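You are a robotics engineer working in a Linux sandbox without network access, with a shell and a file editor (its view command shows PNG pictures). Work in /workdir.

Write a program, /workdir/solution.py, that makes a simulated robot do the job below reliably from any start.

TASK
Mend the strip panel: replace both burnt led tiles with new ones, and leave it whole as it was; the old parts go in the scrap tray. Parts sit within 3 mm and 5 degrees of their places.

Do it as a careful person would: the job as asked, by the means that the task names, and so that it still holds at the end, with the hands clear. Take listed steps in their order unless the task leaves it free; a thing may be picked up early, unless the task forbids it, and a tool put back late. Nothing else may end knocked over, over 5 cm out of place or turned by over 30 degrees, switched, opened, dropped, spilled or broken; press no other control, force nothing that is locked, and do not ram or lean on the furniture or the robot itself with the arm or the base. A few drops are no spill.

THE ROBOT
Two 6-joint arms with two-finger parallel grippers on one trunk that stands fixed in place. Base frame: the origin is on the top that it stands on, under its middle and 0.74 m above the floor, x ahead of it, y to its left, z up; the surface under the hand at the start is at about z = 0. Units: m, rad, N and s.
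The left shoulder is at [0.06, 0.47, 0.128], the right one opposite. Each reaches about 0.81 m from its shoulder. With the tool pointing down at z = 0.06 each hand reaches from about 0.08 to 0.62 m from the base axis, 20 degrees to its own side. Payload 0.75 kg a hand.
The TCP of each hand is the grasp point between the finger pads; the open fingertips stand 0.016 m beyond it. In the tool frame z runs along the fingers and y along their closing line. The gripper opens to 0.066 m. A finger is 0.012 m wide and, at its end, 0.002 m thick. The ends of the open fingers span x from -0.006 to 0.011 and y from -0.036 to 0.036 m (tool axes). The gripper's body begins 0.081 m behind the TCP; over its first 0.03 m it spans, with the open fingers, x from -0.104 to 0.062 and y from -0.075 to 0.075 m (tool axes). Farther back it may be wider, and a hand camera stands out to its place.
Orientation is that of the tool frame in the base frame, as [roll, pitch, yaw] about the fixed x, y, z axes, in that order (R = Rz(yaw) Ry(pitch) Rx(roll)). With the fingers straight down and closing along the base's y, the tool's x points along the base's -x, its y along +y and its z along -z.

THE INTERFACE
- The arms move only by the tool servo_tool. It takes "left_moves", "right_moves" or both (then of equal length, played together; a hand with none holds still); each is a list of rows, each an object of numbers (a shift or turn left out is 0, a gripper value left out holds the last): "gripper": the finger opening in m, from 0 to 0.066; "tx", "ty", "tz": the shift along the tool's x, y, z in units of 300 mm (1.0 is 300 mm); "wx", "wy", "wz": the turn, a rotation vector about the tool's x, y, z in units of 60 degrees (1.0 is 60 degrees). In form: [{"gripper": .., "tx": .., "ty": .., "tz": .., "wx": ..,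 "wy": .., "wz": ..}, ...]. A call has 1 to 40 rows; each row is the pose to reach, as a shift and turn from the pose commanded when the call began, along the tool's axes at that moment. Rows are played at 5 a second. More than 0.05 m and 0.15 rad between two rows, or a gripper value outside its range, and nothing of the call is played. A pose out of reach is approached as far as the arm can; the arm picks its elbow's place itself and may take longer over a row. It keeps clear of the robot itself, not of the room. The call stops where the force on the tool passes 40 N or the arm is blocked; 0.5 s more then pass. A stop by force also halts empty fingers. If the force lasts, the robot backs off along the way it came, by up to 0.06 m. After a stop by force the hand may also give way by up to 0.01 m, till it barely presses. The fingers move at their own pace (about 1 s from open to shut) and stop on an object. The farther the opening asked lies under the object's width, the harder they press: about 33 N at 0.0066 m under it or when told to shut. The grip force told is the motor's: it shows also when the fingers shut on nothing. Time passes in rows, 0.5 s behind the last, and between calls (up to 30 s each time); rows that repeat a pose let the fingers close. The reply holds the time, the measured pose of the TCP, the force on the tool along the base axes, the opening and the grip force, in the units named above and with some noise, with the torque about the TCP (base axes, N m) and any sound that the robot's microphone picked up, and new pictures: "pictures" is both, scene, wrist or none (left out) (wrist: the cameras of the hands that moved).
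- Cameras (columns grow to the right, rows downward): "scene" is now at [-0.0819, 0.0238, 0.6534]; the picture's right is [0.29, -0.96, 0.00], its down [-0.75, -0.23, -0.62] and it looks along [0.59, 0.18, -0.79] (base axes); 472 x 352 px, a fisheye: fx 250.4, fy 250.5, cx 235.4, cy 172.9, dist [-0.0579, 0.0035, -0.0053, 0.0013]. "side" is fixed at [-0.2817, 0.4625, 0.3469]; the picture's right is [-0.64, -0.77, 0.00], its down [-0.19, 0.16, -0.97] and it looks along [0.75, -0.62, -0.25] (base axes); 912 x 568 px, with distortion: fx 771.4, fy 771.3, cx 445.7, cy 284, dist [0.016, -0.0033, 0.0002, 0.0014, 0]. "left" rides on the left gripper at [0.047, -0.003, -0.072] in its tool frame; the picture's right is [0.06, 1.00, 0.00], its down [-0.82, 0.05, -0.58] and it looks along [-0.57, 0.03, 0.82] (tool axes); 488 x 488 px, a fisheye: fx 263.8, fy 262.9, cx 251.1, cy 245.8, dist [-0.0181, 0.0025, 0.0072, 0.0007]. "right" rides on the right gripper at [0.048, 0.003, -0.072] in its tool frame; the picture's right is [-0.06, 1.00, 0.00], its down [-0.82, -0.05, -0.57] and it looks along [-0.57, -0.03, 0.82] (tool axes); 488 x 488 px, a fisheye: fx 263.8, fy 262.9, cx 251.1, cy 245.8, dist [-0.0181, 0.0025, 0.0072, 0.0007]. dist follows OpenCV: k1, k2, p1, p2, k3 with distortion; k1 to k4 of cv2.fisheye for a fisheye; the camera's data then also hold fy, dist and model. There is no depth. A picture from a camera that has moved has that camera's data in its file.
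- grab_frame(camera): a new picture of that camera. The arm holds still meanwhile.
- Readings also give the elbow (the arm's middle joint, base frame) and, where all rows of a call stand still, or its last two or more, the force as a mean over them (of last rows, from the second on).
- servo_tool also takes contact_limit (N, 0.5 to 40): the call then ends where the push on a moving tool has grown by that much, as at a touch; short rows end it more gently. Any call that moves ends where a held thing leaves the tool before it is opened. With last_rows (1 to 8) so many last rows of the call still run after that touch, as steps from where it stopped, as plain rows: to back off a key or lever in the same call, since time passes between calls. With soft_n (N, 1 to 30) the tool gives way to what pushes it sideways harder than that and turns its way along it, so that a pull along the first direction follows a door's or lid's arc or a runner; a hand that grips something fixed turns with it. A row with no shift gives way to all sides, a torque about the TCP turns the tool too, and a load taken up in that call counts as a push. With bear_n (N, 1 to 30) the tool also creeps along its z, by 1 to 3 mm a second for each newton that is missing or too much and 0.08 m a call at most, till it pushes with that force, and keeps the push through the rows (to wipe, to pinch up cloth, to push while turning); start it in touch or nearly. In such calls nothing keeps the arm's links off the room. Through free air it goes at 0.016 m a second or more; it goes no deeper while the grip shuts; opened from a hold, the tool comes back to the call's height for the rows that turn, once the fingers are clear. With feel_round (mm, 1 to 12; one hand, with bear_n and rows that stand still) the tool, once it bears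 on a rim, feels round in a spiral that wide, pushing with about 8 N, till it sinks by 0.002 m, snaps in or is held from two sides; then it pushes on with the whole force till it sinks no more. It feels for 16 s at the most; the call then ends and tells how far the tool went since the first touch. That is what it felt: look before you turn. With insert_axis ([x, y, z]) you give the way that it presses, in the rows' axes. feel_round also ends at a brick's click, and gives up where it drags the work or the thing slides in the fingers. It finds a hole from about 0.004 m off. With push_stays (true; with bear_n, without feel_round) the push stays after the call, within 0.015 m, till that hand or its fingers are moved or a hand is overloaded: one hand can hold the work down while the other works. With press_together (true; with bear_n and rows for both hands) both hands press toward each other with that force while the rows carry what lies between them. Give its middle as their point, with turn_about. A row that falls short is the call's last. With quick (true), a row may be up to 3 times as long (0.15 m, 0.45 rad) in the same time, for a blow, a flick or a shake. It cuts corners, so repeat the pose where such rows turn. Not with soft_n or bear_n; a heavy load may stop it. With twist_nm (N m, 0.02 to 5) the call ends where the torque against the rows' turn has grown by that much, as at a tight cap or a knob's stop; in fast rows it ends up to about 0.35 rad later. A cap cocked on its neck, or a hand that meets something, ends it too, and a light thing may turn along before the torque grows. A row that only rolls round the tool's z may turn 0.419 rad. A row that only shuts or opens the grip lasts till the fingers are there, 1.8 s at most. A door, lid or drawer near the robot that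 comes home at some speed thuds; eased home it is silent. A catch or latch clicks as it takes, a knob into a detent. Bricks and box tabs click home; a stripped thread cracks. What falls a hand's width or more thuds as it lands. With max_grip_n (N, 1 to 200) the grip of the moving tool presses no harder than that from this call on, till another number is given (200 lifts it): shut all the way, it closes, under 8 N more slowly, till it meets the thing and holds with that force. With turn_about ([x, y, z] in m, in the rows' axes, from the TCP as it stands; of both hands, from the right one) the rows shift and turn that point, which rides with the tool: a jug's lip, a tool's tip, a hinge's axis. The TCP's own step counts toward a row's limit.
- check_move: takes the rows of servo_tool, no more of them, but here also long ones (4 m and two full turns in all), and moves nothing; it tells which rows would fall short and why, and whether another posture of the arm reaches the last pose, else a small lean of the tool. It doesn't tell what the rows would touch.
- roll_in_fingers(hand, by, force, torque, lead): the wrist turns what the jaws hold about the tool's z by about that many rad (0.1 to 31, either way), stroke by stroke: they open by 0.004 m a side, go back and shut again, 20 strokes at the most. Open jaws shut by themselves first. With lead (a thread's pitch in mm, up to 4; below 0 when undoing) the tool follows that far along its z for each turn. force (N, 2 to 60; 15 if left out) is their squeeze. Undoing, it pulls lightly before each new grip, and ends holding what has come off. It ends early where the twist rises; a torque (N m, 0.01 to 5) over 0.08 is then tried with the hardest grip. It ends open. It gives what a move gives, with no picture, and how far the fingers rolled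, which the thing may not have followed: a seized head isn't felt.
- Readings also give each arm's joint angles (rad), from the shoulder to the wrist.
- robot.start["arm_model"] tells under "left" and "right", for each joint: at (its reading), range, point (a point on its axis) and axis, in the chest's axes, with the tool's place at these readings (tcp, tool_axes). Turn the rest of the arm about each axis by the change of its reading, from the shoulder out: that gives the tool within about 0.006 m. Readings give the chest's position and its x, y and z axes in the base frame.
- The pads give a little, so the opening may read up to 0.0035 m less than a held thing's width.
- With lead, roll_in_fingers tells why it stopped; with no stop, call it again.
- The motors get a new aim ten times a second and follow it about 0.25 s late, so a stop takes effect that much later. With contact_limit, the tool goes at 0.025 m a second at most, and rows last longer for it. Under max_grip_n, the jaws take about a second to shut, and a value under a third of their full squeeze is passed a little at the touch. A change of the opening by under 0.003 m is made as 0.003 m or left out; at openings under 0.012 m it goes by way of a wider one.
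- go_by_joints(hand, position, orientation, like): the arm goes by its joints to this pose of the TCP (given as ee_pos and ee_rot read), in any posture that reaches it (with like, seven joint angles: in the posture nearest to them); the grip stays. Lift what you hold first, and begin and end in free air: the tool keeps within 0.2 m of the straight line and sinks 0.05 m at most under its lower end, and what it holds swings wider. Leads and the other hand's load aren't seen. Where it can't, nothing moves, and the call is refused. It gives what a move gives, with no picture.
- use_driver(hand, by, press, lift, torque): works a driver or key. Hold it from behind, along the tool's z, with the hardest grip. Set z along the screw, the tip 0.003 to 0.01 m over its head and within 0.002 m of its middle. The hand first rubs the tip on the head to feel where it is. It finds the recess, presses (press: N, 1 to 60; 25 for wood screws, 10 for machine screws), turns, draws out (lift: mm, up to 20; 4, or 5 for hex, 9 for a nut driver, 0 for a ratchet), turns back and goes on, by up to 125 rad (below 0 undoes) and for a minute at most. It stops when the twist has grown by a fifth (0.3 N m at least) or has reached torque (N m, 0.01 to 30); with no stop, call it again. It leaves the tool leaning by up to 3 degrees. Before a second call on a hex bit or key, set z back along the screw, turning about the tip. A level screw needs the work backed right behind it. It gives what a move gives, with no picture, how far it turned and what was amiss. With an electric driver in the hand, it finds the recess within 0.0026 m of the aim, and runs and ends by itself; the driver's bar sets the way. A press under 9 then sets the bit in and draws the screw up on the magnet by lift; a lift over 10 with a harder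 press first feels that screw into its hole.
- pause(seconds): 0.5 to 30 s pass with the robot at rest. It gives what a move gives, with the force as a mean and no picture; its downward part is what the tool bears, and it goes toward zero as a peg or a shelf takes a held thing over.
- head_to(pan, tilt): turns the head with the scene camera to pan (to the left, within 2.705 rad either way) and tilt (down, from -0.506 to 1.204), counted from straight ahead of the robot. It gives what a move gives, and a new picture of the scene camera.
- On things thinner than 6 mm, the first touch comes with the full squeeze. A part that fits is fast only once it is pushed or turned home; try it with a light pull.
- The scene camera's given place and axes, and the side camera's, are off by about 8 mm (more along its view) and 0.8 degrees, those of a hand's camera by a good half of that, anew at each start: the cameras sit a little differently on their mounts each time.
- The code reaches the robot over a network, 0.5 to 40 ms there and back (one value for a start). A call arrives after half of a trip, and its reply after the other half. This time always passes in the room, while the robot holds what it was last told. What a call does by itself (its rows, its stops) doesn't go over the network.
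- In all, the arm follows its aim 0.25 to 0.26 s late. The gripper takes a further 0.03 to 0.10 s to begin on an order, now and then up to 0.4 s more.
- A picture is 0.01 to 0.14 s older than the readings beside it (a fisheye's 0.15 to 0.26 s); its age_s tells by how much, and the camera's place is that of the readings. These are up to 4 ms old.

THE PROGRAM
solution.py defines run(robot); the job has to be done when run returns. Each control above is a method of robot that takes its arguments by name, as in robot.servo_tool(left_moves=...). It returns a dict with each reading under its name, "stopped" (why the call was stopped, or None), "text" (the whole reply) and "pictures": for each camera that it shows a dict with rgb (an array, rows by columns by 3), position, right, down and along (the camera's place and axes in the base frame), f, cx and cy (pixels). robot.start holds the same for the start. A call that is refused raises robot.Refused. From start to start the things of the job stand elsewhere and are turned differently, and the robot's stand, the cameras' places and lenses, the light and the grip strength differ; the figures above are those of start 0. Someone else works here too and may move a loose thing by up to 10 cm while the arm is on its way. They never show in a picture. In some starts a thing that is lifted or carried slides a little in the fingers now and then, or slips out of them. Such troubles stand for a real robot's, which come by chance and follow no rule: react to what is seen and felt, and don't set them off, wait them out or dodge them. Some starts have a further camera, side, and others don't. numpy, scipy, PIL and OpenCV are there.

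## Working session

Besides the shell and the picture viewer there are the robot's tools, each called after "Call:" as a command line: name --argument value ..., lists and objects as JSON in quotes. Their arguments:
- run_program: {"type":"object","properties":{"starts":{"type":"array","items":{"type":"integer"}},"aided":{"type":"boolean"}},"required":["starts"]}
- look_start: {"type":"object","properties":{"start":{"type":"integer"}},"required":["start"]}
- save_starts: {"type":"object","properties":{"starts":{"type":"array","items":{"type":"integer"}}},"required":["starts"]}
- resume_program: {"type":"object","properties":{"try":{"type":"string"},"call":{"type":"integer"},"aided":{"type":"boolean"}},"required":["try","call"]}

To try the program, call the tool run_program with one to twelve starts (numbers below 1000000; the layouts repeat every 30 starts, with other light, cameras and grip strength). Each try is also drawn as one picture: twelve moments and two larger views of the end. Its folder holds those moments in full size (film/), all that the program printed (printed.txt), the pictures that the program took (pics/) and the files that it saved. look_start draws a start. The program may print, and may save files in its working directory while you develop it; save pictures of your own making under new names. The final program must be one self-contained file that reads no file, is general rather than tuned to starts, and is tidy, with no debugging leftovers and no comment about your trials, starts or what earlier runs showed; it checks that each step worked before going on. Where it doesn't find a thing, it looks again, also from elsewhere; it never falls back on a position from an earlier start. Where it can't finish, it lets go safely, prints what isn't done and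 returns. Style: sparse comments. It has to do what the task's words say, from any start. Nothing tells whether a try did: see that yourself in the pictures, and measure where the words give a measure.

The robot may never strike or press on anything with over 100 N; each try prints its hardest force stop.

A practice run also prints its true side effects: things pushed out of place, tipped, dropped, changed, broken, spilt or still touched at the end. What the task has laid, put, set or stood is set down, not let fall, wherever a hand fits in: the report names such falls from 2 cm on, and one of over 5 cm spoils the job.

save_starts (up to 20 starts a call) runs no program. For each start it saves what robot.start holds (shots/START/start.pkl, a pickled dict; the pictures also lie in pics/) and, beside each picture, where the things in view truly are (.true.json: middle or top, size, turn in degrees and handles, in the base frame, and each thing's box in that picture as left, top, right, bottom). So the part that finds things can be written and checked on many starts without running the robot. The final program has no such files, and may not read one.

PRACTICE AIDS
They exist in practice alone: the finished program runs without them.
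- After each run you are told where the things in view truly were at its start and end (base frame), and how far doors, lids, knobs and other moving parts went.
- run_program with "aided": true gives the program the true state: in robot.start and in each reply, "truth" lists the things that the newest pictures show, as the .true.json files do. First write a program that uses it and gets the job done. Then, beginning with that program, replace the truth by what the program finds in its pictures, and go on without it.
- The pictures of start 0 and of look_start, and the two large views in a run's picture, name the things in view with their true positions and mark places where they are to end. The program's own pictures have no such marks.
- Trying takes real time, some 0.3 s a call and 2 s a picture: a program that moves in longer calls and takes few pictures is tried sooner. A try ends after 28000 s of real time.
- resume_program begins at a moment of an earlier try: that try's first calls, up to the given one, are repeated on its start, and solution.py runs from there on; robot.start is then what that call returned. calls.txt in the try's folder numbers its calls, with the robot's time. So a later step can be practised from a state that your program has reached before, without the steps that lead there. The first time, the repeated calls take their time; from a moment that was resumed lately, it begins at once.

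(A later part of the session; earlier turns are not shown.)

```bash
cd /workdir && wc -l src/*.py && cat src/a_geom.py src/b_vision.py
```

```text
   87 src/a_geom.py
  257 src/b_vision.py
  259 src/c_arm.py
  384 src/d_job.py
   60 src/z_debug.py
 1047 total
"""Mends the strip panel: mask off, burnt tile into the scrap tray, new tile in, mask on."""
import itertools

import cv2
import numpy as np
from scipy.ndimage import distance_transform_edt, map_coordinates
from scipy.optimize import least_squares
from scipy.signal import correlate2d
from scipy.spatial import cKDTree
from scipy.spatial.transform import Rotation

MM = 0.001
UP = np.array([0.0, 0.0, 1.0])

# A part's frame lies in the middle of its LED plane, x across the panel and y along it.
PITCH = 4.8 * MM
SLOTS = 6
PANEL_Z = 54 * MM
LOOSE_Z = 18 * MM
HOLES_Z = -1.4 * MM
TILE = np.array([38, 38]) * MM
MASK = np.array([45, 115]) * MM
TRAY = np.array([110, 130]) * MM
PANEL = np.array([95, 283]) * MM
TRAY_RIM, TRAY_FLOOR = 26 * MM, 4 * MM

OPEN = 66 * MM
CARRY_Z = 0.105
STIFFNESS = np.array([250, 270, 170, 70, 70, 40])


class Setback(Exception):
    """A step went wrong and may be tried again."""


def pose(R=None, p=(0, 0, 0)):
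    T = np.eye(4)
    if R is not None:
        T[:3, :3] = R
    T[:3, 3] = p
    return T


def turn(v):
    return Rotation.from_rotvec(v).as_matrix()


def inv(T):
    return pose(T[:3, :3].T, -T[:3, :3].T @ T[:3, 3])


def apply(T, P):
    return np.asarray(P) @ T[:3, :3].T + T[:3, 3]


def gap(A, B):
    """The shift and turn, along the outer axes, that take pose B to pose A."""
    return np.r_[A[:3, 3] - B[:3, 3], Rotation.from_matrix(A[:3, :3] @ B[:3, :3].T).as_rotvec()]


def shift(T, e):
    return pose(turn(e[3:]) @ T[:3, :3], T[:3, 3] + e[:3])


def raised(T, h):
    return pose(T[:3, :3], T[:3, 3] + h * UP)


def level(x, y, z, yaw=0.0):
    return pose(turn(yaw * UP), (x, y, z))


def down(x, y, z, yaw, lean=0.0):
    return pose(turn(yaw * UP) @ np.diag([1.0, -1, -1]) @ turn([0, lean, 0]), (x, y, z))


def heading(T):
    return np.arctan2(T[1, 0], T[0, 0])


def wrap(angle, period=2 * np.pi):
    return (angle + period / 2) % period - period / 2


def apart(A, B):
    return np.linalg.norm(A[:2, 3] - B[:2, 3])


class View:
    """A fisheye picture with its camera's pose T."""

    def __init__(self, pic):
        self.rgb = np.asarray(pic["rgb"])
        u, _, vt = np.linalg.svd(np.c_[pic["right"], pic["down"], pic["along"]])
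        self.T = pose(u @ vt, pic["position"])
        self.f = np.array([pic["f"], pic.get("fy", pic["f"])])
        self.c = np.array([pic["cx"], pic["cy"]])
        self.k = np.asarray(pic.get("dist", np.zeros(4)), float)

    def project(self, P):
        r = np.maximum(np.hypot(P[..., 0], P[..., 1]), 1e-9)
        t = np.minimum(np.arctan2(r, P[..., 2]), 1.5)
        return P[..., :2] * (t * np.polyval(np.r_[self.k[3::-1], 1], t * t) / r)[..., None] * self.f + self.c

    def pixels(self, T, P):
        return self.project(apply(inv(self.T) @ T, P))

    def flat(self, T, half, res):
        """The picture laid on the plane z = 0 of frame T, round its origin."""
        x, y = np.meshgrid(np.arange(-half[0], half[0], res), np.arange(-half[1], half[1], res))
        px = self.pixels(T, np.dstack([x, y, 0 * x])).astype(np.float32)
        return cv2.remap(self.rgb, px[..., 0], px[..., 1], cv2.INTER_CUBIC).astype(np.float32)

    def covered(self, T, P, cover):
        """Which points P of frame T lie behind the part cover = (pose, size)."""
        if cover is None:
            return np.zeros(len(P), bool)
        X = inv(cover[0])
        eye, P = apply(X, self.T[:3, 3]), apply(X @ T, P)
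        hits = [eye + (P - eye) * ((z - eye[2]) / (P[:, 2] - eye[2]))[:, None] for z in (0, -10 * MM)]
        return np.any([(abs(h[:, :2]) < cover[1] / 2 + 3 * MM).all(1) for h in hits], 0)


def find_dots(view, T, half, cover, res=0.6 * MM):
    grey = view.flat(T, half, res).min(2)
    wide = cv2.GaussianBlur(grey, (0, 0), 2.2 * MM / res)
    d = cv2.GaussianBlur(grey, (0, 0), 0.8 * MM / res) - wide
    top = (d >= cv2.dilate(d, np.ones((7, 7), np.uint8))) & (d > 0.05 * (wide + 25))
    top[[0, -1]] = top[:, [0, -1]] = False
    y, x = np.nonzero(top)
    dx, dy = (d[y, x + 1] - d[y, x - 1]) / 2, (d[y + 1, x] - d[y - 1, x]) / 2
    xx, yy = d[y, x + 1] + d[y, x - 1] - 2 * d[y, x], d[y + 1, x] + d[y - 1, x] - 2 * d[y, x]
    xy = (d[y + 1, x + 1] + d[y - 1, x - 1] - d[y + 1, x - 1] - d[y - 1, x + 1]) / 4
    det = xx * yy - xy * xy
    rounded = det > 0.14 * (xx + yy) ** 2
    det = np.where(rounded, det, 1)
    x, y = x - np.clip((yy * dx - xy * dy) / det, -1, 1), y - np.clip((xx * dy - xy * dx) / det, -1, 1)
    P = np.c_[x * res - half[0], y * res - half[1], 0 * x][rounded]
    return P[~view.covered(T, P, cover)]


def lattices(P, least=12):
    """Groups dots into square lattices, largest first: (whole-number places, indices into P)."""
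    if len(P) < least:
        return []
    tree = cKDTree(P)
    dist, near = tree.query(P, 5)
    used, found = np.zeros(len(P), bool), []
    for s in np.argsort(dist[:, 4] / dist[:, 1]):
        if used[s] or not 0.7 * PITCH < dist[s, 1] < 1.3 * PITCH or dist[s, 4] > 1.3 * dist[s, 1]:
            continue
        v = P[near[s, 1:]] - P[s]
        v = v[np.argsort((np.arctan2(v[:, 1], v[:, 0]) + np.pi / 4) % (2 * np.pi))]
        if np.linalg.norm(v[:2] + v[2:], axis=1).max() > 0.2 * PITCH:
            continue
        cells, mine, todo = {(0, 0): s}, {s}, [((0, 0), (v[:2] - v[2:]) / 2)]
        while todo:
            (i, j), basis = todo.pop(0)
            for axis, sign in ((0, 1), (0, -1), (1, 1), (1, -1)):
                key = (i + sign * (axis == 0), j + sign * (axis == 1))
                if key in cells:
                    continue
                miss, n = tree.query(P[cells[i, j]] + sign * basis[axis])
                if miss < 0.2 * PITCH and n not in mine and not used[n]:
                    new = basis.copy()
                    new[axis] = 0.7 * basis[axis] + 0.3 * sign * (P[n] - P[cells[i, j]])
                    cells[key] = n
                    mine.add(n)
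                    todo.append((key, new))
        cells = {(i, j): n for (i, j), n in cells.items()
                 if any({(i + a, j), (i, j + b), (i + a, j + b)} <= cells.keys() for a in (1, -1) for b in (1, -1))}
        if len(cells) >= least:
            ids = np.array(list(cells.values()))
            used[ids] = True
            found.append((np.array(list(cells)), ids))
    return sorted(found, key=lambda f: -len(f[1]))


def sites(ij, shape):
    return np.c_[(ij - (np.array(shape) - 1) / 2) * PITCH, np.zeros(len(ij))]


def fit_pose(view, T, P, px):
    return shift(T, least_squares(lambda e: (view.pixels(shift(T, e), P) - px).ravel(), np.zeros(6),
                                  x_scale=[MM] * 3 + [0.02] * 3, loss="soft_l1", f_scale=0.3).x)


def find_grids(view, prior, pattern, reach, cover=None):
    """Finds a pattern of dots within reach rows of the pose prior: yields its pose and the dots seen."""
    shape = np.array(pattern.shape) + 2 * reach
    half = (shape / 2 + 0.5) * PITCH
    P = find_dots(view, prior, half, cover)
    for ij, ids in lattices(P[:, :2])[:3]:
        a, b = (ij - ij.mean(0)) @ [1, 1j], (P[ids] - P[ids].mean(0)) @ [1, 1j, 0]
        T = prior @ level(*P[ids].mean(0), np.angle(np.vdot(a, b)))
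        Q = sites(ij - ij.mean(0), (1, 1))
        T = fit_pose(view, T, Q, view.pixels(prior, P[ids]))
        corner = sites(np.zeros((1, 2)), shape)[0]
        middle = apply(inv(T), prior[:3, 3])
        middle = Q[0] - corner + np.round((middle - Q[0] + corner) / PITCH) * PITCH
        T = T @ level(middle[0], middle[1], 0)

        dots = find_dots(view, T, half, cover)
        ij = np.round((dots - corner)[:, :2] / PITCH).astype(int)
        on = (np.linalg.norm(dots - sites(ij, shape), axis=1) < 0.15 * PITCH) & ((ij >= 0) & (ij < shape)).all(1)
        dots, ij = dots[on], ij[on]
        found = np.zeros(shape, bool)
        found[tuple(ij.T)] = True
        score = correlate2d(found * 1.0, pattern, "valid")
        score -= 0.1 * abs(np.indices(score.shape) - reach).sum(0)
        score[reach, reach] += 3
        first = np.array(np.unravel_index(score.argmax(), score.shape))
        seen = found[first[0]:, first[1]:][:8, :pattern.shape[1]] & pattern
        if seen.sum() >= 24:
            where = np.zeros((*shape, 3))
            where[tuple(ij.T)] = dots
            ij = np.argwhere(seen)
            px = view.pixels(T, where[tuple((ij + first).T)])
            yield fit_pose(view, T @ level(*(first - reach) * PITCH, 0), sites(ij, pattern.shape), px), seen


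def find_mount(views, told):
    """Where a hand's camera truly sits, from the outline of the open fingers."""
    view = views[0]
    grey = cv2.GaussianBlur(np.max([v.rgb.max(2) for v in views], 0).astype(np.float32), (0, 0), 0.7)
    corners = np.array([[16.8, 53.3, -30], [7.1, 34.9, 16], [7.1, 33, 16], [-2.8, 33, 16], [-21.5, 37.8, -40]]) * MM
    edges = ((0, np.linspace(0.05, 0.9, 12)), (2, np.linspace(0.2, 0.8, 6)), (3, np.linspace(0.08, 0.98, 12)))
    P = np.array([corners[k] + t * (corners[k + 1] - corners[k]) for k, ts in edges for t in ts])
    D = np.array([corners[k + 1] - corners[k] for k, ts in edges for _ in ts])
    side = np.repeat([1, -1], len(P))
    P, D = np.r_[P, P * [1, -1, 1]], np.r_[D, D * [1, -1, 1]]

    def at(px):
        return map_coordinates(grey, [px[..., 1], px[..., 0]], order=1, mode="nearest")

    def outline(e):
        X = inv(shift(told, e))
        px = view.project(apply(X, P))
        t = view.project(apply(X, P + 0.01 * D)) - px
        return px, np.c_[-t[:, 1], t[:, 0]] * (side / np.linalg.norm(t, axis=1))[:, None]

    normal = outline(np.zeros(6))[1]
    moves = np.stack(np.meshgrid(*[np.arange(-16, 17, 2) * MM] * 3), -1).reshape(-1, 3)
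    px = view.project(apply(inv(told), P)[None] - (moves @ told[:3, :3])[:, None])
    score = np.clip(np.log((at(px + 5 * normal) + 15) / (at(px - 5 * normal) + 15)), 0, 0.7).mean(1)
    e = np.r_[moves[score.argmax()], 0, 0, 0]
    for reach in (8, 3, 3):
        px, normal = outline(e)
        steps = np.arange(-reach, reach + 0.1, 0.25)
        scan = px[:, None] + steps[None, :, None] * normal[:, None]
        rise = at(scan + normal[:, None]) - at(scan - normal[:, None])
        edge, ok = px + steps[rise.argmax(1), None] * normal, rise.max(1) > 8
        e = least_squares(lambda e: np.r_[((outline(e)[0] - edge) * normal).sum(1)[ok], e / np.repeat([0.01, 0.003], 3)],
                          e, loss="cauchy", f_scale=0.6, x_scale=[MM] * 3 + [0.01] * 3).x
    return shift(told, e)


def scorch(view, T):
    """How much of the tile at T shows red, in LEDs' worth."""
    rgb = view.flat(T, TILE / 2 - MM, MM) + 4
    return (rgb[..., 0] > 1.7 * rgb[..., 1] + 4).sum() / 10


class TopView:
    """A picture laid on a level plane and sorted by colour against the table's."""

    def __init__(self, view, frame, half, res):
        self.frame, self.half, self.res = frame, np.array(half), res
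        rgb = cv2.GaussianBlur(view.flat(frame, half, res), (0, 0), 1) + 4
        green = rgb[..., 1]
        table = np.median(rgb[green >= 0.6 * np.percentile(green[green >= min(12, green.max())], 75)], 0)
        shade = np.log(rgb / table)
        self.dark = shade[..., 2] < -0.55
        self.red = rgb[..., 0] > 1.7 * green + 4
        self.black = (shade[..., 2] < -1.2) & ~self.red
        self.thing = self.dark | (shade[..., 0] - shade[..., 2] > max(0.5 * np.log(table[2] / table[0]), 0.1))

    def cells(self, P):
        return (apply(inv(self.frame), P)[..., :2] + self.half) / self.res

    def sample(self, image, P):
        c = self.cells(P)
        return map_coordinates(image, [c[..., 1], c[..., 0]], order=1, mode="nearest")

    def patch(self, T, size):
        corners = self.cells(apply(T, np.array([[1, 1, 0], [1, -1, 0], [-1, -1, 0], [-1, 1, 0]]) * np.r_[size / 2, 0]))
        return cv2.fillConvexPoly(np.zeros(self.dark.shape, np.uint8), np.round(corners).astype(np.int32), 1) > 0

    def boxes(self, yes, unsure, size, span, most=1):
        """The best places of a rectangle that is filled by yes and has none of it around: (score, pose)."""
        evidence = np.where(unsure, 0, np.where(yes, 1, -1)).astype(np.float32)
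        n = int((np.hypot(*size) / 2 + 10 * MM) / self.res) + 1
        u, v = np.meshgrid(*[np.arange(-n, n + 1) * self.res] * 2)
        best, turned = np.full(evidence.shape, -9.0), np.zeros(evidence.shape)
        for yaw in np.arange(-span, span, 1.5 * self.res / max(size)):
            c, s = np.cos(yaw), np.sin(yaw)
            out = np.maximum(abs(u * c + v * s) - size[0] / 2, abs(v * c - u * s) - size[1] / 2)
            inside = np.clip(0.5 - out / self.res, 0, 1)
            ring = np.clip(0.5 - (out - 10 * MM) / self.res, 0, 1) - inside
            score = cv2.filter2D(evidence, -1, inside / inside.sum() - ring / ring.sum(), borderType=cv2.BORDER_CONSTANT)
            turned[score > best] = yaw
            best = np.maximum(best, score)
        found = []
        for _ in range(most):
            y, x = np.unravel_index(best.argmax(), best.shape)
            T = self.frame @ level(x * self.res - self.half[0], y * self.res - self.half[1], 0, turned[y, x])
            found.append((best[y, x] / 2, T))
            best[self.patch(T, size + 25 * MM)] = -9
        return found


class Survey(TopView):
    """The work area as the head sees it."""

    def __init__(self, view, panel=None):
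        super().__init__(view, level(0.3, 0, 12 * MM), (0.33, 0.56), 2.5 * MM)
        nothing = np.zeros_like(self.red)
        score, self.tray = self.boxes(self.red, nothing, TRAY + [12 * MM, 0], np.pi / 2)[0]
        if score < 0.4:
            self.tray = None
        if panel is None:
            score, panel = self.boxes(self.dark & ~self.red, self.thing & ~self.dark, PANEL, np.pi / 2)[0]
            panel = raised(panel, PANEL_Z - panel[2, 3]) if score > 0.55 else None
        self.panel = panel
        known = nothing if panel is None else self.patch(panel, PANEL + [8 * MM, 0])
        if self.tray is not None:
            known = known | self.patch(self.tray, TRAY + [24 * MM, 12 * MM])
        disc = cv2.getStructuringElement(cv2.MORPH_ELLIPSE, (31, 31))
        tall = cv2.morphologyEx((self.thing & ~known).astype(np.uint8), cv2.MORPH_CLOSE, np.ones((5, 5)))
        tall = cv2.morphologyEx(tall, cv2.MORPH_OPEN, disc) > 0
        self.headroom = (distance_transform_edt(~tall) - distance_transform_edt(tall)) * self.res
        self.unsure = known | tall
        self.busy = cv2.morphologyEx(self.thing.astype(np.uint8), cv2.MORPH_OPEN, np.ones((3, 3))) > 0

    def loose(self, size):
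        """Places where a part of this size may lie on the table."""
        span = np.pi / 4 if size[0] == size[1] else np.pi / 2
        found = self.boxes(self.thing, self.unsure, size + 5 * MM, span, 6)
        return [(score, raised(T, LOOSE_Z - T[2, 3])) for score, T in found if score > 0.45]

    def room(self, without=None):
        """The distance from each place to the nearest thing."""
        return distance_transform_edt(~self.busy if without is None else ~self.busy | self.patch(*without)) * self.res
```

```bash
cd /workdir && cat src/c_arm.py
```

```text
class Chain:
    """An arm's kinematics."""

    def __init__(self, model, chest):
        self.keep = [i for i, a in enumerate(model["axis"]) if np.linalg.norm(a) > 0.5]
        self.at = np.array(model["at"])[self.keep]
        self.points = np.array(model["point"])[self.keep] + chest
        self.axes = np.array(model["axis"])[self.keep]
        self.axes /= np.linalg.norm(self.axes, axis=1)[:, None]
        u, _, vt = np.linalg.svd(np.array(model["tool_axes"]).T)
        self.tool = pose(u @ vt, np.array(model["tcp"]) + chest)
        self.shoulder, elbow, wrist = self.points[[1, 2, 4]]
        self.span = np.linalg.norm(elbow - self.shoulder) + np.linalg.norm(wrist - elbow)
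        self.wrist = apply(inv(self.tool), wrist)

    def frames(self, q):
        """The tool's pose and its Jacobian."""
        T, axes, points = np.eye(4), [], []
        for R, a, p in zip(turn(self.axes * (q - self.at)[:, None]), self.axes, self.points):
            axes.append(T[:3, :3] @ a)
            points.append(apply(T, p))
            T = T @ pose(R, p - R @ p)
        T = T @ self.tool
        return T, np.r_[np.cross(axes, T[:3, 3] - points).T, np.transpose(axes)]

    def forward(self, q):
        return self.frames(q)[0]

    def coords(self, T):
        """Place, tilt and yaw of a pose; the yaw is unwound as the wrist's roll is."""
        axis = np.cross(-UP, T[:3, 2])
        tilt = axis / np.sinc(np.arccos(np.clip(-T[2, 2], -1, 1)) / np.pi)
        reach = apply(T, self.wrist) - self.shoulder
        bearing = np.arctan2(reach[1], reach[0])
        roll = wrap(heading(turn(-tilt) @ T[:3, :3]) - bearing - np.pi)
        return np.r_[T[:3, 3], tilt[:2], bearing + np.pi + roll], bearing, roll

    def solve(self, goal, q=None):
        if q is None:
            (_, bearing, roll), (_, bearing0, roll0) = self.coords(goal), self.coords(self.tool)
            q = self.at + np.r_[(bearing - bearing0) * self.axes[0, 2], 0, 0, 0, 0, (roll - roll0) * np.sign(self.axes[5, 2])]
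        for _ in range(40):
            T, J = self.frames(q)
            dq = np.linalg.solve(J.T @ J + 1e-4 * np.eye(6), J.T @ gap(goal, T))
            q = q + dq * min(1, 0.3 / (abs(dq).max() + 1e-12))
            if abs(dq).max() < 1e-6:
                break
        return q

    def line(self, A, B, step):
        a, b = self.coords(A)[0], self.coords(B)[0]
        n = int(max(np.linalg.norm((b - a)[:3]) / step, (np.linalg.norm((b - a)[3:5]) + abs(b - a)[5]) / 0.13)) + 1
        return [pose(turn(np.r_[c[3:5], 0]) @ down(0, 0, 0, c[5])[:3, :3], c[:3]) for c in np.linspace(a, b, n + 1)[1:]]


class Hand:
    """One arm. Goals are true poses; the offsets of its readings are learnt from sights of the panel."""

    BODY = np.array([[x, y, -0.085] for x in (-0.104, -0.02, 0.062) for y in (-0.075, 0, 0.075)])
    FINGERS = np.array([[0, s * y, z] for s in (1, -1) for y, z in ((0.03, 0.016), (0.042, -0.01))])

    def __init__(self, robot, side):
        self.robot, self.side = robot, side
        self.chain = Chain(robot.start["arm_model"][side], np.array(robot.start["chest position"]))
        self.take(robot.start)
        self.aim = self.read
        self.mount = inv(self.read) @ View(robot.start["pictures"][side]).T
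        self.bias, self.local, self.fixes = np.zeros(12), np.zeros(6), []
        self.size = self.held = self.lost = None
        self.parked, self.pops, self.free = False, 0, 0

    def take(self, reply):
        key = self.side + "_"
        self.text = reply.get("text", "")
        self.read = pose(Rotation.from_euler("xyz", reply[key + "ee_rot"]).as_matrix(), reply[key + "ee_pos"])
        self.q = self.chain.solve(self.read, np.array(reply[key + "joint angles"])[self.chain.keep])
        self.force = np.array(reply.get(key + "mean force", reply[key + "ft_force"]))
        self.width = reply[key + "width"]

    def model(self, q, bias):
        return shift(self.chain.forward(q + bias[:6]), np.r_[bias[6:9], 0, 0, 0])

    def eye(self, bias):
        return shift(self.mount, np.r_[0, 0, 0, bias[9:]])

    def tcp(self):
        return shift(self.model(self.q, self.bias), self.local)

    def reading_for(self, goal):
        goal = shift(shift(goal, -self.local), np.r_[-self.bias[6:9], 0, 0, 0])
        return self.chain.forward(self.chain.solve(goal) - self.bias[:6])

    def learn(self, camera):
        """Takes in where the camera truly is just now."""
        self.fixes = [(q, T) for q, T in self.fixes if abs(q - self.q).max() > 0.05] + [(self.q, camera)]
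        prior = np.r_[0.03, 0.015, 0.015, 0.06, 0.03, 0.04, 0.025, 0.025, 0.01, [0.005] * 3]

        def misses(b):
            each = [gap(T, self.model(q, b) @ self.eye(b)) / np.repeat([0.5 * MM, 0.003], 3) for q, T in self.fixes]
            return np.concatenate(each + [b / prior])

        self.bias = least_squares(misses, self.bias, x_scale=prior, loss="soft_l1", max_nfev=12).x
        self.anchor(camera)

    def anchor(self, camera):
        self.local = gap(camera @ inv(self.eye(self.bias)), self.model(self.q, self.bias))

    def look(self):
        self.hear(self.robot.pause(seconds=0.5))
        view = View(self.robot.grab_frame(camera=self.side)["pictures"][self.side])
        view.T = self.tcp() @ self.eye(self.bias)
        return view

    def cover(self):
        return None if self.held is None else (self.tcp() @ self.held, self.size)

    def strain(self, T, scene, room=None, offsets=np.zeros((1, 3))):
        """How awkward pose T is for this arm, at each of the offsets; infinite if out of reach."""
        P = T[:3, 3] + offsets
        reach = P + T[:3, :3] @ self.chain.wrist - self.chain.shoulder - self.bias[6:9]
        reach[:, 2] += max(0, CARRY_Z - T[2, 3])
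        slack = self.chain.span - np.linalg.norm(reach, axis=1)
        roll = abs(wrap(self.chain.coords(T)[0][5] - np.arctan2(reach[:, 1], reach[:, 0]) - np.pi))
        cost = (np.maximum(0.1 - slack, 0) / 0.04) ** 2 + (np.maximum(roll - 2.2, 0) / 0.4) ** 2
        cost += (np.arccos(np.clip(-T[2, 2], -1, 1)) / 0.2) ** 2
        body = P[:, None] + self.BODY @ T[:3, :3].T
        clear = scene.sample(scene.headroom, body) + 0.25 * body[..., 2]
        cost += (np.maximum(0.035 - clear.min(1), 0) / 0.012) ** 2
        if room is not None:
            clear = scene.sample(room, P[:, None] + self.FINGERS @ T[:3, :3].T)
            cost += (np.maximum(0.014 - clear, 0) ** 2).sum(1) / 0.007 ** 2
        return np.where((slack < 0.015) | (np.hypot(*reach.T[:2]) < 0.18) | (roll > 2.8), np.inf, cost)

    def hear(self, reply):
        self.take(reply)
        self.pops += reply["text"].count("pop")
        notes(self, reply)  #D
        if self.size is not None and (self.width < self.size[0] - 6 * MM or "left the" in (reply["stopped"] or "")):
            self.lost, self.size, self.held = self.tcp() @ self.held, None, None
            raise Setback("the part slipped out of the fingers")

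    def play(self, aims, grip=None):
        """Plays the poses as rows; tells whether all of them ran."""
        self.parked = False
        for first in range(0, len(aims), 40):
            rows = []
            for T in aims[first:first + 40]:
                e = gap(inv(self.aim) @ T, np.eye(4)) / np.repeat([0.3, np.pi / 3], 3)
                rows.append(dict(zip(("tx", "ty", "tz", "wx", "wy", "wz"), np.round(e, 7).tolist())))
                if grip is not None:
                    rows[-1]["gripper"] = float(grip)
            reply = self.robot.servo_tool(**{self.side + "_moves": rows})
            self.take(reply)
            self.aim = self.read if reply["stopped"] else T
            self.hear(reply)
            if reply["stopped"]:
                return False
        return True

    def move(self, *goals, grip=None):
        aims, step = [self.aim], 0.045 if self.size is None else 0.03
        for goal in goals:
            aims += self.chain.line(aims[-1], self.reading_for(goal), step)
        if not self.play(aims[1:] + aims[-1:], grip):
            raise Setback("the arm was stopped on its way")

    def travel(self, goal, grip=None):
        """Goes up, along the lane in front of the trunk, and down."""
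        ends = [raised(T, max(0, CARRY_Z - T[2, 3])) for T in (self.tcp(), goal)]
        lane = [pose(T[:3, :3], (np.clip(T[0, 3], 0.2, 0.33), *T[1:3, 3])) for T in ends]
        e = gap(*ends)
        near = np.linalg.norm(e[:2]) < 0.06 and np.linalg.norm(e[3:]) < 0.4
        self.move(ends[0], *([] if near else lane), ends[1], goal, grip=grip)

    def park(self):
        if not self.parked:
            self.travel(down(0.27, self.chain.shoulder[1], 0.25, np.pi))
            self.parked = True

    def nudge(self, e, step=0.01):
        aim = shift(self.aim, np.r_[e, np.zeros(6 - len(e))])
        return self.play(self.chain.line(self.aim, aim, step))

    def steer(self, e, coarse):
        """A sideways correction of the error e. Small ones are left to the wrist, which sticks less."""
        arm = -self.tcp()[:3, :3] @ self.chain.wrist
        if coarse and np.hypot(*(e[:3] - np.cross(e[3:], arm))[:2]) > 3 * MM:
            return 0.7 * e * [1, 1, 0, 1, 1, 1]
        miss = np.where(abs(e) > [0.4 * MM, 0.4 * MM, 1, 1, 1, 0.005], 0.6 * e, 0)
        tilt = np.array([-miss[1], miss[0], 0]) / arm[2]
        return np.r_[np.cross(tilt, arm), tilt[:2], miss[5]]

    def hover(self, goal, height, grip=None):
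        """Comes down to height above goal, allowing for the sag, and notes the force in free air."""
        aim = shift(self.aim, gap(raised(goal, height), self.tcp()))
        ran = self.play(self.chain.line(self.aim, aim, 0.008) + [aim], grip)
        miss = gap(raised(goal, height), self.tcp())
        if not ran or np.hypot(*miss[:2]) > 12 * MM or self.force[2] > 15:
            raise Setback("the hand does not get to its place")
        self.free = max(self.force[2], 2)

    def sink(self, goal, floor, slack=None):
        """Steps down to floor above goal, and waits there to be within slack; False at a touch."""
        waits = 0
        for _ in range(50):
            e = gap(goal, self.tcp())
            way = -e[2] - floor
            log("  dn", -e, self.force)  #D
            if self.force[2] > self.free + 4.5:
                return False
            step = self.steer(e, slack is not None)
            if way > 0:
                step[2] -= np.clip(0.4 * way, 1.5 * MM, 5 * MM)
            elif slack is None or np.hypot(*e[:2]) + 0.03 * abs(e[5]) < slack or waits == 8:
                return True
            else:
                waits += 1
            self.nudge(step)
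        raise Setback("the hand does not get down")

    def grip(self, width):
        for _ in range(4):
            before = self.width
            self.play([self.aim] * 3, grip=width)
            if abs(self.width - before) < 0.5 * MM or abs(self.width - width) < MM:
                break

    def seize(self, size, place):
        self.grip(0)
        log("seize", self.width)  #D
        if not -4.5 * MM < self.width - size[0] < 3 * MM:
            self.release()
            raise Setback("the fingers did not close on the part")
        self.size, self.held = size, inv(self.tcp()) @ place

    def release(self):
        for _ in range(8):
            if self.force[2] < 1.5:
                break
            self.nudge(MM * UP * np.clip(self.force[2] / 4, 1, 4))
        width = min(self.width + 18 * MM, OPEN)
        self.size = self.held = None
        self.grip(width)
        self.nudge(0.04 * UP, 0.008)

    def press(self):
        """Pushes straight down, ever harder, till the held part snaps in; tells whether it did."""
        rest = self.aim
        q = self.chain.solve(rest, self.q)
        for push in np.arange(6, 60, 4):
            ran = self.play([self.chain.forward(q - push * self.chain.frames(self.q)[1][2] / STIFFNESS)])
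            log("  press", push, self.tcp()[2, 3] * 1e3, self.force)  #D
            snapped = "snap" in self.text
            if snapped or not ran:
                break
        self.play(self.chain.line(self.aim, rest, 0.008) + [rest])
        return snapped or "snap" in self.text
```

```bash
cd /workdir && cat src/d_job.py
```

```text
class Part:
    """A tile or a mask: its place, if known, and the turns by which it may go into its seat."""

    def __init__(self, size, place=None, seat=None, burnt=False):
        self.size, self.place, self.seat, self.burnt = size, place, seat, burnt
        self.fast = place is not None
        self.turns = np.radians([0, 180, 90, -90] if size is TILE else [0])
        self.grasps = [down(0, 0, -7 * MM, yaw, lean) @ pose(p=(-2 * MM, 0, -10 * MM))
                       for yaw in np.radians([90, -90, 0, 180] if size is TILE else [90, -90])
                       for lean in np.radians([0, 8, -8, 16, -16, 24, -24])]

    def targets(self, G):
        """Its poses in the seat at which grasp G leaves the fingers at the seat's two free sides."""
        return [self.seat @ level(0, 0, 0, a) for a in self.turns if abs((turn(a * UP) @ G[:3, 1])[0]) > 0.9]


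def back(T, distance):
    return T @ pose(p=(0, 0, -distance))


def retry(step, *args):
    for left in (3, 2, 1, 0):
        try:
            return step(*args)
        except Setback as trouble:
            log("SETBACK", step.__name__, trouble)  #D
            if not left:
                raise


class Job:
    def __init__(self, robot):
        self.robot = robot
        self.hands = [Hand(robot, side) for side in ("right", "left")]
        self.panel = self.scene = None
        self.filled = np.ones(SLOTS, bool)
        self.pans = itertools.cycle([0.0, -0.2, 0.2])
        self.halves = itertools.cycle([28 * MM, -28 * MM])
        self.pan, self.half = next(self.pans), next(self.halves)

    def slot(self, k):
        return self.panel @ level(0, (k - 2.5) * 8 * PITCH, 0)

    def use(self, hand):
        for other in self.hands:
            if other is not hand:
                other.park()

    def survey(self):
        self.use(None)
        scene = Survey(View(self.robot.head_to(pan=self.pan, tilt=1.05)["pictures"]["scene"]), self.panel)
        if scene.panel is None or scene.tray is None:
            self.pan = next(self.pans)
            raise Setback("the panel or the scrap tray is not in sight")
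        self.scene, self.panel = scene, scene.panel

    def sight(self, hand, view=None, reach=3):
        """Places the hand by the panel's LEDs; gives how many of them show in each slot."""
        view = view or hand.look()
        pattern = np.tile(np.repeat(self.filled, 8), (8, 1))
        found = [(T, seen) for T, seen in find_grids(view, self.panel, pattern, reach, hand.cover())
                 if not hand.fixes or abs(gap(T, self.panel)[2:] / [0.008, 0.05, 0.05, 0.05]).max() < 1]
        if not found:
            raise Setback("the panel's LEDs are not in sight")
        T, seen = max(found, key=lambda f: f[1].sum())
        log("sight", hand.side, gap(T, self.panel), seen.reshape(8, SLOTS, 8).sum((0, 2)))  #D
        view.T = self.panel @ inv(T) @ view.T
        (hand.learn if hand.held is None else hand.anchor)(view.T)
        return seen.reshape(8, SLOTS, 8).sum((0, 2))

    def overlook(self, hand, height):
        """A pose from which the hand's camera sees the whole panel."""
        end = np.sign(hand.chain.shoulder[1])
        poses = [self.panel @ down(0, end * 0.07, height, end * np.pi / 2, lean) for lean in np.radians([0, -8, -16])]
        return min(poses, key=lambda T: hand.strain(T, self.scene)[0])

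    def calibrate(self, hand):
        """Learns the hand's offsets; gives how burnt each slot looks."""
        self.use(hand)
        views = [View(self.robot.start["pictures"][hand.side]), hand.look()]
        hand.travel(self.overlook(hand, 0.12), grip=OPEN)
        view = hand.look()
        told = hand.mount
        hand.mount = find_mount([view] + views, told)
        log("mount", gap(hand.mount, told))  #D
        view.T = hand.tcp() @ hand.mount
        lit = [self.sight(hand, view, 10)]
        hand.move(self.overlook(hand, 0.06))
        view = hand.look()
        lit.append(self.sight(hand, view))
        log("bias", np.round(np.degrees(hand.bias[:6]), 1), np.round(hand.bias[6:9] * 1e3))  #D
        return 64 - np.max(lit, 0) + [scorch(view, self.slot(k)) for k in range(SLOTS)]

    def ease(self, hand, part, G):
        """The (cost, target) of bringing the part to its seat with grasp G."""
        options = [(np.inf, None)]
        for T in part.targets(G):
            blind = part.size is MASK and (T @ G)[:3, 0] @ (self.panel - T)[:3, 3] > 0
            options.append((hand.strain(T @ G, self.scene)[0] + 2 * blind, T))
        return min(options, key=lambda option: option[0])

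    def plan(self, part, place):
        """The easiest (cost, hand, grasp) for the part at place, and whether it serves for the seat too."""
        on_table = place[2, 3] < 2 * LOOSE_Z
        room = self.scene.room((place, part.size + 30 * MM)) if on_table else None
        alone = through = (np.inf, None, None)
        for hand in self.hands:
            for G in part.grasps:
                if on_table or abs((place @ G)[:3, 1] @ self.panel[:3, 0]) > 0.7:
                    cost = hand.strain(place @ G, self.scene, room)[0]
                    alone = min(alone, (cost, hand, G), key=lambda option: option[0])
                    through = min(through, (cost + self.ease(hand, part, G)[0], hand, G), key=lambda option: option[0])
        log("plan", through[0], alone[0], through[1] and through[1].side, alone[1] and alone[1].side)  #D
        return (*through, True) if through[0] < alone[0] + 8 else (alone[0] + 8, *alone[1:], False)

    def clasp(self, hand, G, size, place):
        """Closes the fingers on the part at place."""
        goal = place @ G
        hand.hover(goal, 22 * MM, size[0] + 20 * MM)
        if place[2, 3] > 2 * LOOSE_Z:
            self.sight(hand)
        if not hand.sink(goal, 1.2 * MM, 1.5 * MM):
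            raise Setback("something is in the fingers' way")
        hand.seize(size, place)

    def unplug(self, part):
        """Pulls a part straight up off the panel."""
        _, hand, G, direct = self.plan(part, part.place)
        if hand is None:
            raise Setback("the part is out of reach")
        self.use(hand)
        hand.travel(raised(part.place @ G, 0.06), grip=OPEN)
        self.sight(hand)
        self.clasp(hand, G, part.size, part.place)
        for n in range(16):
            before = hand.force  #D
            hand.nudge(4 * MM * UP, 0.004)
            if (hand.tcp() @ hand.held)[2, 3] > part.place[2, 3] + 7 * MM:
                log("pulled", n, before)  #D
                part.fast = False
                self.note(part.place, part.size, False)
                hand.nudge(0.03 * UP, 0.008)
                return hand, direct
        hand.release()
        raise Setback("the part does not come off")

    def note(self, seat, size, filled):
        if size is TILE:
            self.filled[np.argmin([apart(self.slot(k), seat) for k in range(SLOTS)])] = filled

    def spy(self, hand, part, guess):
        """Where the loose part near guess lies, as the hand's camera sees it."""
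        view = hand.look()
        if part.size is MASK:
            top = TopView(view, level(*guess[:2, 3], LOOSE_Z, heading(guess)), (0.09, 0.12), MM)
            score, T = top.boxes(top.dark, np.zeros_like(top.dark), MASK, 0.35)[0]
            log("spy mask", score, gap(T, guess))  #D
            return T if score > 0.7 else None
        for T, seen in find_grids(view, guess, np.ones((8, 8), bool), 8):
            marks = 64 - seen.sum() + scorch(view, T)
            log("spy tile", seen.sum(), marks, gap(T, guess))  #D
            if marks < 32 and (marks > 8) == part.burnt and abs(T[2, 3] - LOOSE_Z) < 12 * MM:
                return level(*T[:3, 3], heading(T))

    def guesses(self, part):
        """Where to look for a loose part, the likeliest place first."""
        if part.place is not None:
            yield part.place
        self.survey()
        found = self.scene.loose(part.size)
        log("loose", *[np.r_[s, T[:2, 3]] for s, T in found])  #D
        if part.size is MASK:
            found = [(s, level(*T[:3, 3], heading(self.panel) + wrap(heading(T) - heading(self.panel), np.pi))) for s, T in found]
        for _, T in sorted(found, key=lambda f: (f[0] < 0.8 * found[0][0], self.plan(part, f[1])[0] + 5 * apart(f[1], part.seat))):
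            yield T
        self.pan = next(self.pans)

    def close_in(self, part, place):
        """Brings a hand over the part, from the side that suits it once it is seen."""
        looked = None
        for _ in range(5):
            _, hand, G, direct = self.plan(part, place)
            if hand is None:
                return None
            if looked and hand is looked[0] and np.linalg.norm(gap(place @ G, looked[1]) / np.repeat([0.03, 0.3], 3)) < 1:
                break
            self.use(hand)
            looked = hand, place @ G
            hand.travel(back(place @ G, 0.08), grip=OPEN)
            place = self.spy(hand, part, place)
            if place is None:
                return None
        part.place = place
        return hand, G, direct

    def pick(self, part):
        """Finds a loose part and lifts it."""
        for guess in self.guesses(part):
            choice = self.close_in(part, guess)
            if choice:
                break
        else:
            part.place = None
            raise Setback("the part is not in sight")
        hand, G, direct = choice
        hand.move(back(part.place @ G, 0.045))
        part.place = self.spy(hand, part, part.place)
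        if part.place is None:
            raise Setback("the part is gone")
        self.clasp(hand, G, part.size, part.place)
        hand.nudge(0.04 * UP, 0.008)
        return hand, direct

    def gauge(self, hand, view):
        """Measures how the part sits in the fingers."""
        rows, plane = (24, level(0, 0, HOLES_Z)) if hand.size is MASK else (8, np.eye(4))
        prior = hand.tcp() @ hand.held @ plane
        for T, seen in find_grids(view, prior, np.ones((8, rows), bool), 3):
            log("gauge", seen.sum(), gap(T, prior), "".join(map(str, seen.sum(0))))  #D
            if seen.sum() > 4 * rows and abs(gap(T, prior)[2]) < 10 * MM:
                hand.held = inv(hand.tcp()) @ T @ inv(plane)
                return
        raise Setback("the part in the fingers cannot be made out")

    def set_down(self, hand, part, place):
        goal = place @ inv(hand.held)
        hand.travel(raised(goal, 0.045))
        hand.hover(goal, 14 * MM)
        hand.sink(goal, -10 * MM)
        log("lower", gap(hand.tcp(), goal), hand.free, hand.force)  #D
        if hand.tcp()[2, 3] > goal[2, 3] + 9 * MM:
            hand.nudge(0.03 * UP)
            raise Setback("something lies where the part is to go")
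        part.place = hand.tcp() @ hand.held
        hand.release()

    def put_aside(self, hand, part):
        """Sets the part on a clear place from where it is easily brought to its seat."""
        xy = np.stack(np.meshgrid(np.arange(0.12, 0.48, 0.01), np.arange(-0.36, 0.3, 0.01)), -1).reshape(-1, 2)
        offsets, room, best = np.c_[xy, np.zeros(len(xy))], self.scene.room(), (np.inf, None)
        takers = sorted(((self.ease(h, part, G)[0], h, G) for h in self.hands for G in part.grasps), key=lambda t: t[0])[:8]
        for yaw in heading(self.panel) + np.arange(8 if part.size is TILE else 1) * np.pi / 4:
            T = level(0, 0, LOOSE_Z, yaw)
            outline = apply(T, [[i * part.size[0] / 2, j * part.size[1] / 2, 0] for i in (-1, 0, 1) for j in np.linspace(-1, 1, 7)])
            clear = self.scene.sample(room, offsets[:, None] + outline).min(1)
            cost = hand.strain(T @ inv(hand.held), self.scene, room, offsets) + (np.maximum(0.045 - clear, 0) / 0.008) ** 2
            cost += np.min([c + h.strain(T @ G, self.scene, room, offsets) for c, h, G in takers], 0)
            cost += 8 * np.linalg.norm(xy - hand.tcp()[:2, 3], axis=1)
            cost[clear < 0.012] = np.inf
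            if cost.min() < best[0]:
                best = (cost.min(), level(*xy[cost.argmin()], LOOSE_Z, yaw))
        if best[1] is None:
            raise Setback("there is no clear place on the table")
        log("spot", best[0], best[1][:3, 3], np.degrees(heading(best[1])))  #D
        self.scene.busy |= self.scene.patch(best[1], part.size)
        self.set_down(hand, part, best[1])

    def find_tray(self, hand, guess):
        top = TopView(hand.look(), level(*guess[:2, 3], TRAY_RIM, heading(self.panel)), (0.2, 0.2), 2 * MM)
        score, tray = top.boxes(top.red, top.black, TRAY, np.pi / 2)[0]
        log("tray", score, tray[:3, 3], np.degrees(heading(tray)))  #D
        if score < 0.2:
            raise Setback("the scrap tray is not in sight")
        return tray

    def in_tray(self, tray):
        return raised(tray @ level(0, self.half, 0), LOOSE_Z + TRAY_FLOOR - tray[2, 3])

    def target(self, hand, part):
        cost, T = self.ease(hand, part, inv(hand.held))
        if cost > 40:
            raise Setback("the seat is out of reach with this grip")
        return T

    def scrap(self, hand, part):
        """Lays the held tile in the scrap tray."""
        for _ in range(4):
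            hand.travel(raised(self.target(hand, part) @ inv(hand.held), 0.08))
            self.scene.tray, last = self.find_tray(hand, self.scene.tray), part.seat
            part.seat = self.in_tray(self.scene.tray)
            if apart(part.seat, last) < 0.03:
                break
        self.half = next(self.halves)
        self.set_down(hand, part, self.target(hand, part))
        hand.move(raised(hand.tcp(), 0.04))
        self.scene.tray = self.find_tray(hand, self.scene.tray)
        part.place = self.spy(hand, part, part.place)
        if part.place is None or (abs(apply(inv(self.scene.tray), part.place[:3, 3])[:2]) > TRAY / 2 - 15 * MM).any():
            raise Setback("the burnt tile is not in the tray")

    def line_up(self, hand, part, entry):
        """Measures the held part against the panel and brings it over its seat; gives its target."""
        aside = pose(p=-0.07 * (part.size is MASK) * self.panel[:3, 0])
        hand.travel(aside @ raised(self.target(hand, part) @ inv(hand.held), 0.05))
        view = hand.look()
        self.gauge(hand, view)
        self.sight(hand, view)
        target = self.target(hand, part)
        hand.move(raised(target @ inv(hand.held), 0.05))
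        hand.hover(target @ inv(hand.held), entry + 14 * MM)
        try:
            self.sight(hand)
        except Setback:
            if hand.size is not MASK:
                raise
        return target

    def fit(self, hand, part):
        """Lowers the held part into its seat and presses it home."""
        entry = 18.5 * MM if part.size is MASK else 10.5 * MM
        across, along = self.panel[:3, 0], self.panel[:3, 1]
        out = along @ (part.seat - self.panel)[:3, 3]
        play = 0.7 * MM * np.sign(out) * (abs(out) + part.size[1] / 2 > 22 * PITCH)
        rims = 0
        for offset in np.array([0, 0, 0.4, -0.4, 0]) * MM:
            target = self.line_up(hand, part, entry)
            goal = target @ inv(hand.held)
            door = pose(p=(play + offset) * along) @ goal
            if hand.sink(door, entry + 3.5 * MM, 0.75 * MM) and hand.sink(door, entry - 2 * MM):
                hand.sink(goal, 4.5 * MM)
            e = gap(hand.tcp(), goal)
            log("ENTRY", part.size is TILE, e, hand.force)  #D
            if e[2] < 5.2 * MM:
                break
            hand.nudge(0.035 * UP, 0.008)
            rims += part.size is TILE and e[2] < 7.5 * MM and abs(e[:3] @ across) < MM
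            if rims == 2:
                part.turns = heading(inv(part.seat) @ target) + np.radians([90, -90])
                raise Setback("the plug is crosswise to its socket")
        else:
            raise Setback("the part does not go in")
        if not hand.press():
            raise Setback("the part does not snap in")
        part.place, part.fast = target, True
        hand.release()
        self.note(part.seat, part.size, True)
        self.sight(hand)

    def let_go(self, part):
        """Leaves both hands empty and open after a setback."""
        for hand in self.hands:
            if hand.held is not None:
                retry(self.put_aside, hand, part)
            elif hand.lost is not None:
                part.place, hand.lost = part.place if part.fast else level(*hand.lost[:2, 3], LOOSE_Z, heading(hand.lost)), None

    def handle(self, part, finish):
        """Takes the part and finishes with it, changing the grip or starting over as needed."""
        last = Setback("the part cannot be brought within reach")
        for _ in range(10):
            try:
                self.let_go(part)
                hand, direct = self.unplug(part) if part.fast else self.pick(part)
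                if direct or finish == self.put_aside:
                    return finish(hand, part)
            except Setback as trouble:
                log("SETBACK", finish.__name__, trouble)  #D
                last = trouble
        raise last

    def mend(self):
        retry(self.survey)
        log("panel", self.panel[:3, 3], np.degrees(heading(self.panel)))  #D
        marks = np.min([retry(self.calibrate, hand) for hand in self.hands[::-1]], 0)
        log("marks", np.round(marks))  #D
        burnt = sorted(np.argsort(marks)[-2:])
        for m in sorted({k // 3 for k in burnt}):
            mask = Part(MASK, self.slot(3 * m + 1), self.slot(3 * m + 1))
            log("STEP mask off", m)  #D
            self.handle(mask, self.put_aside)
            for k in (k for k in burnt if k // 3 == m):
                log("STEP scrap", k)  #D
                self.handle(Part(TILE, self.slot(k), self.in_tray(self.scene.tray), burnt=True), self.scrap)
                log("STEP tile", k)  #D
                self.handle(Part(TILE, None, self.slot(k)), self.fit)
            log("STEP mask on", m)  #D
            self.handle(mask, self.fit)
            retry(self.survey)
        log("DONE")  #D


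def run(robot):
    Job(robot).mend()
```

```bash
cd /workdir && cat src/z_debug.py; cat build.sh; cat dev/sum.sh; ls runs | tail -20; ls dev tmp
```

```text
def _f(x):
    if isinstance(x, np.ndarray) and x.shape == (6,) and x.dtype.kind == 'f' and abs(x[:3]).max() < 0.2 and np.any(x != np.round(x, 1)):
        return '[%.1f %.1f %.1f|%.1f %.1f %.1f]' % (*(x[:3] * 1e3), *np.degrees(x[3:]))
    if isinstance(x, np.ndarray):
        return str(np.round(x, 3).tolist()).replace(',', '')
    return '%.3f' % x if isinstance(x, float) else str(x)


_LOG = []
_REC = None


def log(*a):
    _LOG.append('%3d ' % (len(_REC.log) - 1) + ' '.join(_f(x) for x in a))


def notes(hand, reply):
    t = [l for l in reply['text'].split('\n') if not l.startswith(('left_', 'right_', 'chest', 'head', 'time_s', 'right joints', 'left joints'))]
    if t:
        log('   >>', ' / '.join(t))


class Rec:
    def __init__(s, r):
        s._r = r; s.start = r.start; s.Refused = r.Refused; s.old = []
        if r.start['time_s'] > 0:
            import pickle
            name, n = open('/workdir/tmp/resume.txt').read().split()
            s.old = pickle.load(open('/workdir/runs/%s/log.pkl' % name, 'rb'))[:int(n) + 1]
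            s.start = s.old[0][2]
        s.log = [('start', {}, s.start)]

    def __getattr__(s, n):
        f = getattr(s._r, n)

        def g(**k):
            if len(s.log) < len(s.old):
                s.log.append(s.old[len(s.log)]); assert s.log[-1][0] == n, (len(s.log), n); return s.log[-1][2]
            import time; t = time.time(); d = f(**k); d['real'] = time.time() - t; s.log.append((n, k, d)); return d
        return g


_run = run


def run(robot):
    global _REC
    import pickle, traceback, time
    _REC = Rec(robot)
    t = time.time()
    try:
        _run(_REC)
    except Exception:
        _LOG.append(traceback.format_exc()); print('CRASH', traceback.format_exc()[-300:])
    finally:
        open('log.txt', 'w').write('\n'.join(_LOG) + '\n')
        pickle.dump(_REC.log, open('log.pkl', 'wb'))
        print('DONE' if _LOG[-1].endswith('DONE') else 'UNFINISHED', [l.replace('SETBACK ', '')[:60] for l in _LOG if 'SETBACK' in l][:12], 'real %.0f s' % (time.time() - t))
#!/bin/bash
cd /workdir
if [ "$1" = final ]; then cat src/a_geom.py src/b_vision.py src/c_arm.py src/d_job.py | grep -v '#D$' > solution.py
else cat src/a_geom.py src/b_vision.py src/c_arm.py src/d_job.py src/z_debug.py > solution.py; fi
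python3 -m py_compile solution.py && wc -l solution.py
#!/bin/bash
# key lines of a run's logs
for d in /workdir/runs/$1_start${2:-*}; do echo "== $(basename $d)"; grep -E "${3:-STEP|SETBACK|ENTRY|>>|Error|DONE}" $d/log.txt | cut -c1-${4:-130}; done
010_start0
010_start8
011_start0
011_start12
011_start17
011_start8
012_start0
013_start0
013_start12
013_start8
014_start0
014_start12
015_start0
015_start1
015_start2
015_start3
016_start0
016_start1
016_start2
016_start3
dev:
base0.py
base1.py
e1.py
e2.py
e3.py
e4.py
e5.py
e6.py
kin0.py
lib1.py
mont.py
rec.py
sum.sh
vis0.py

tmp:
a.png
b.png
c.png
cal.pkl
exp1.py
exp2.py
exp3.py
fr.py
g1.py
k.py
m.png
m_left.png
m_scene.png
s1.py
s2.py
sp.png
summ.py
t1.py
t2.py
t3.py
t4.py
t5.py
t6.py
t7.py
t8.py
```

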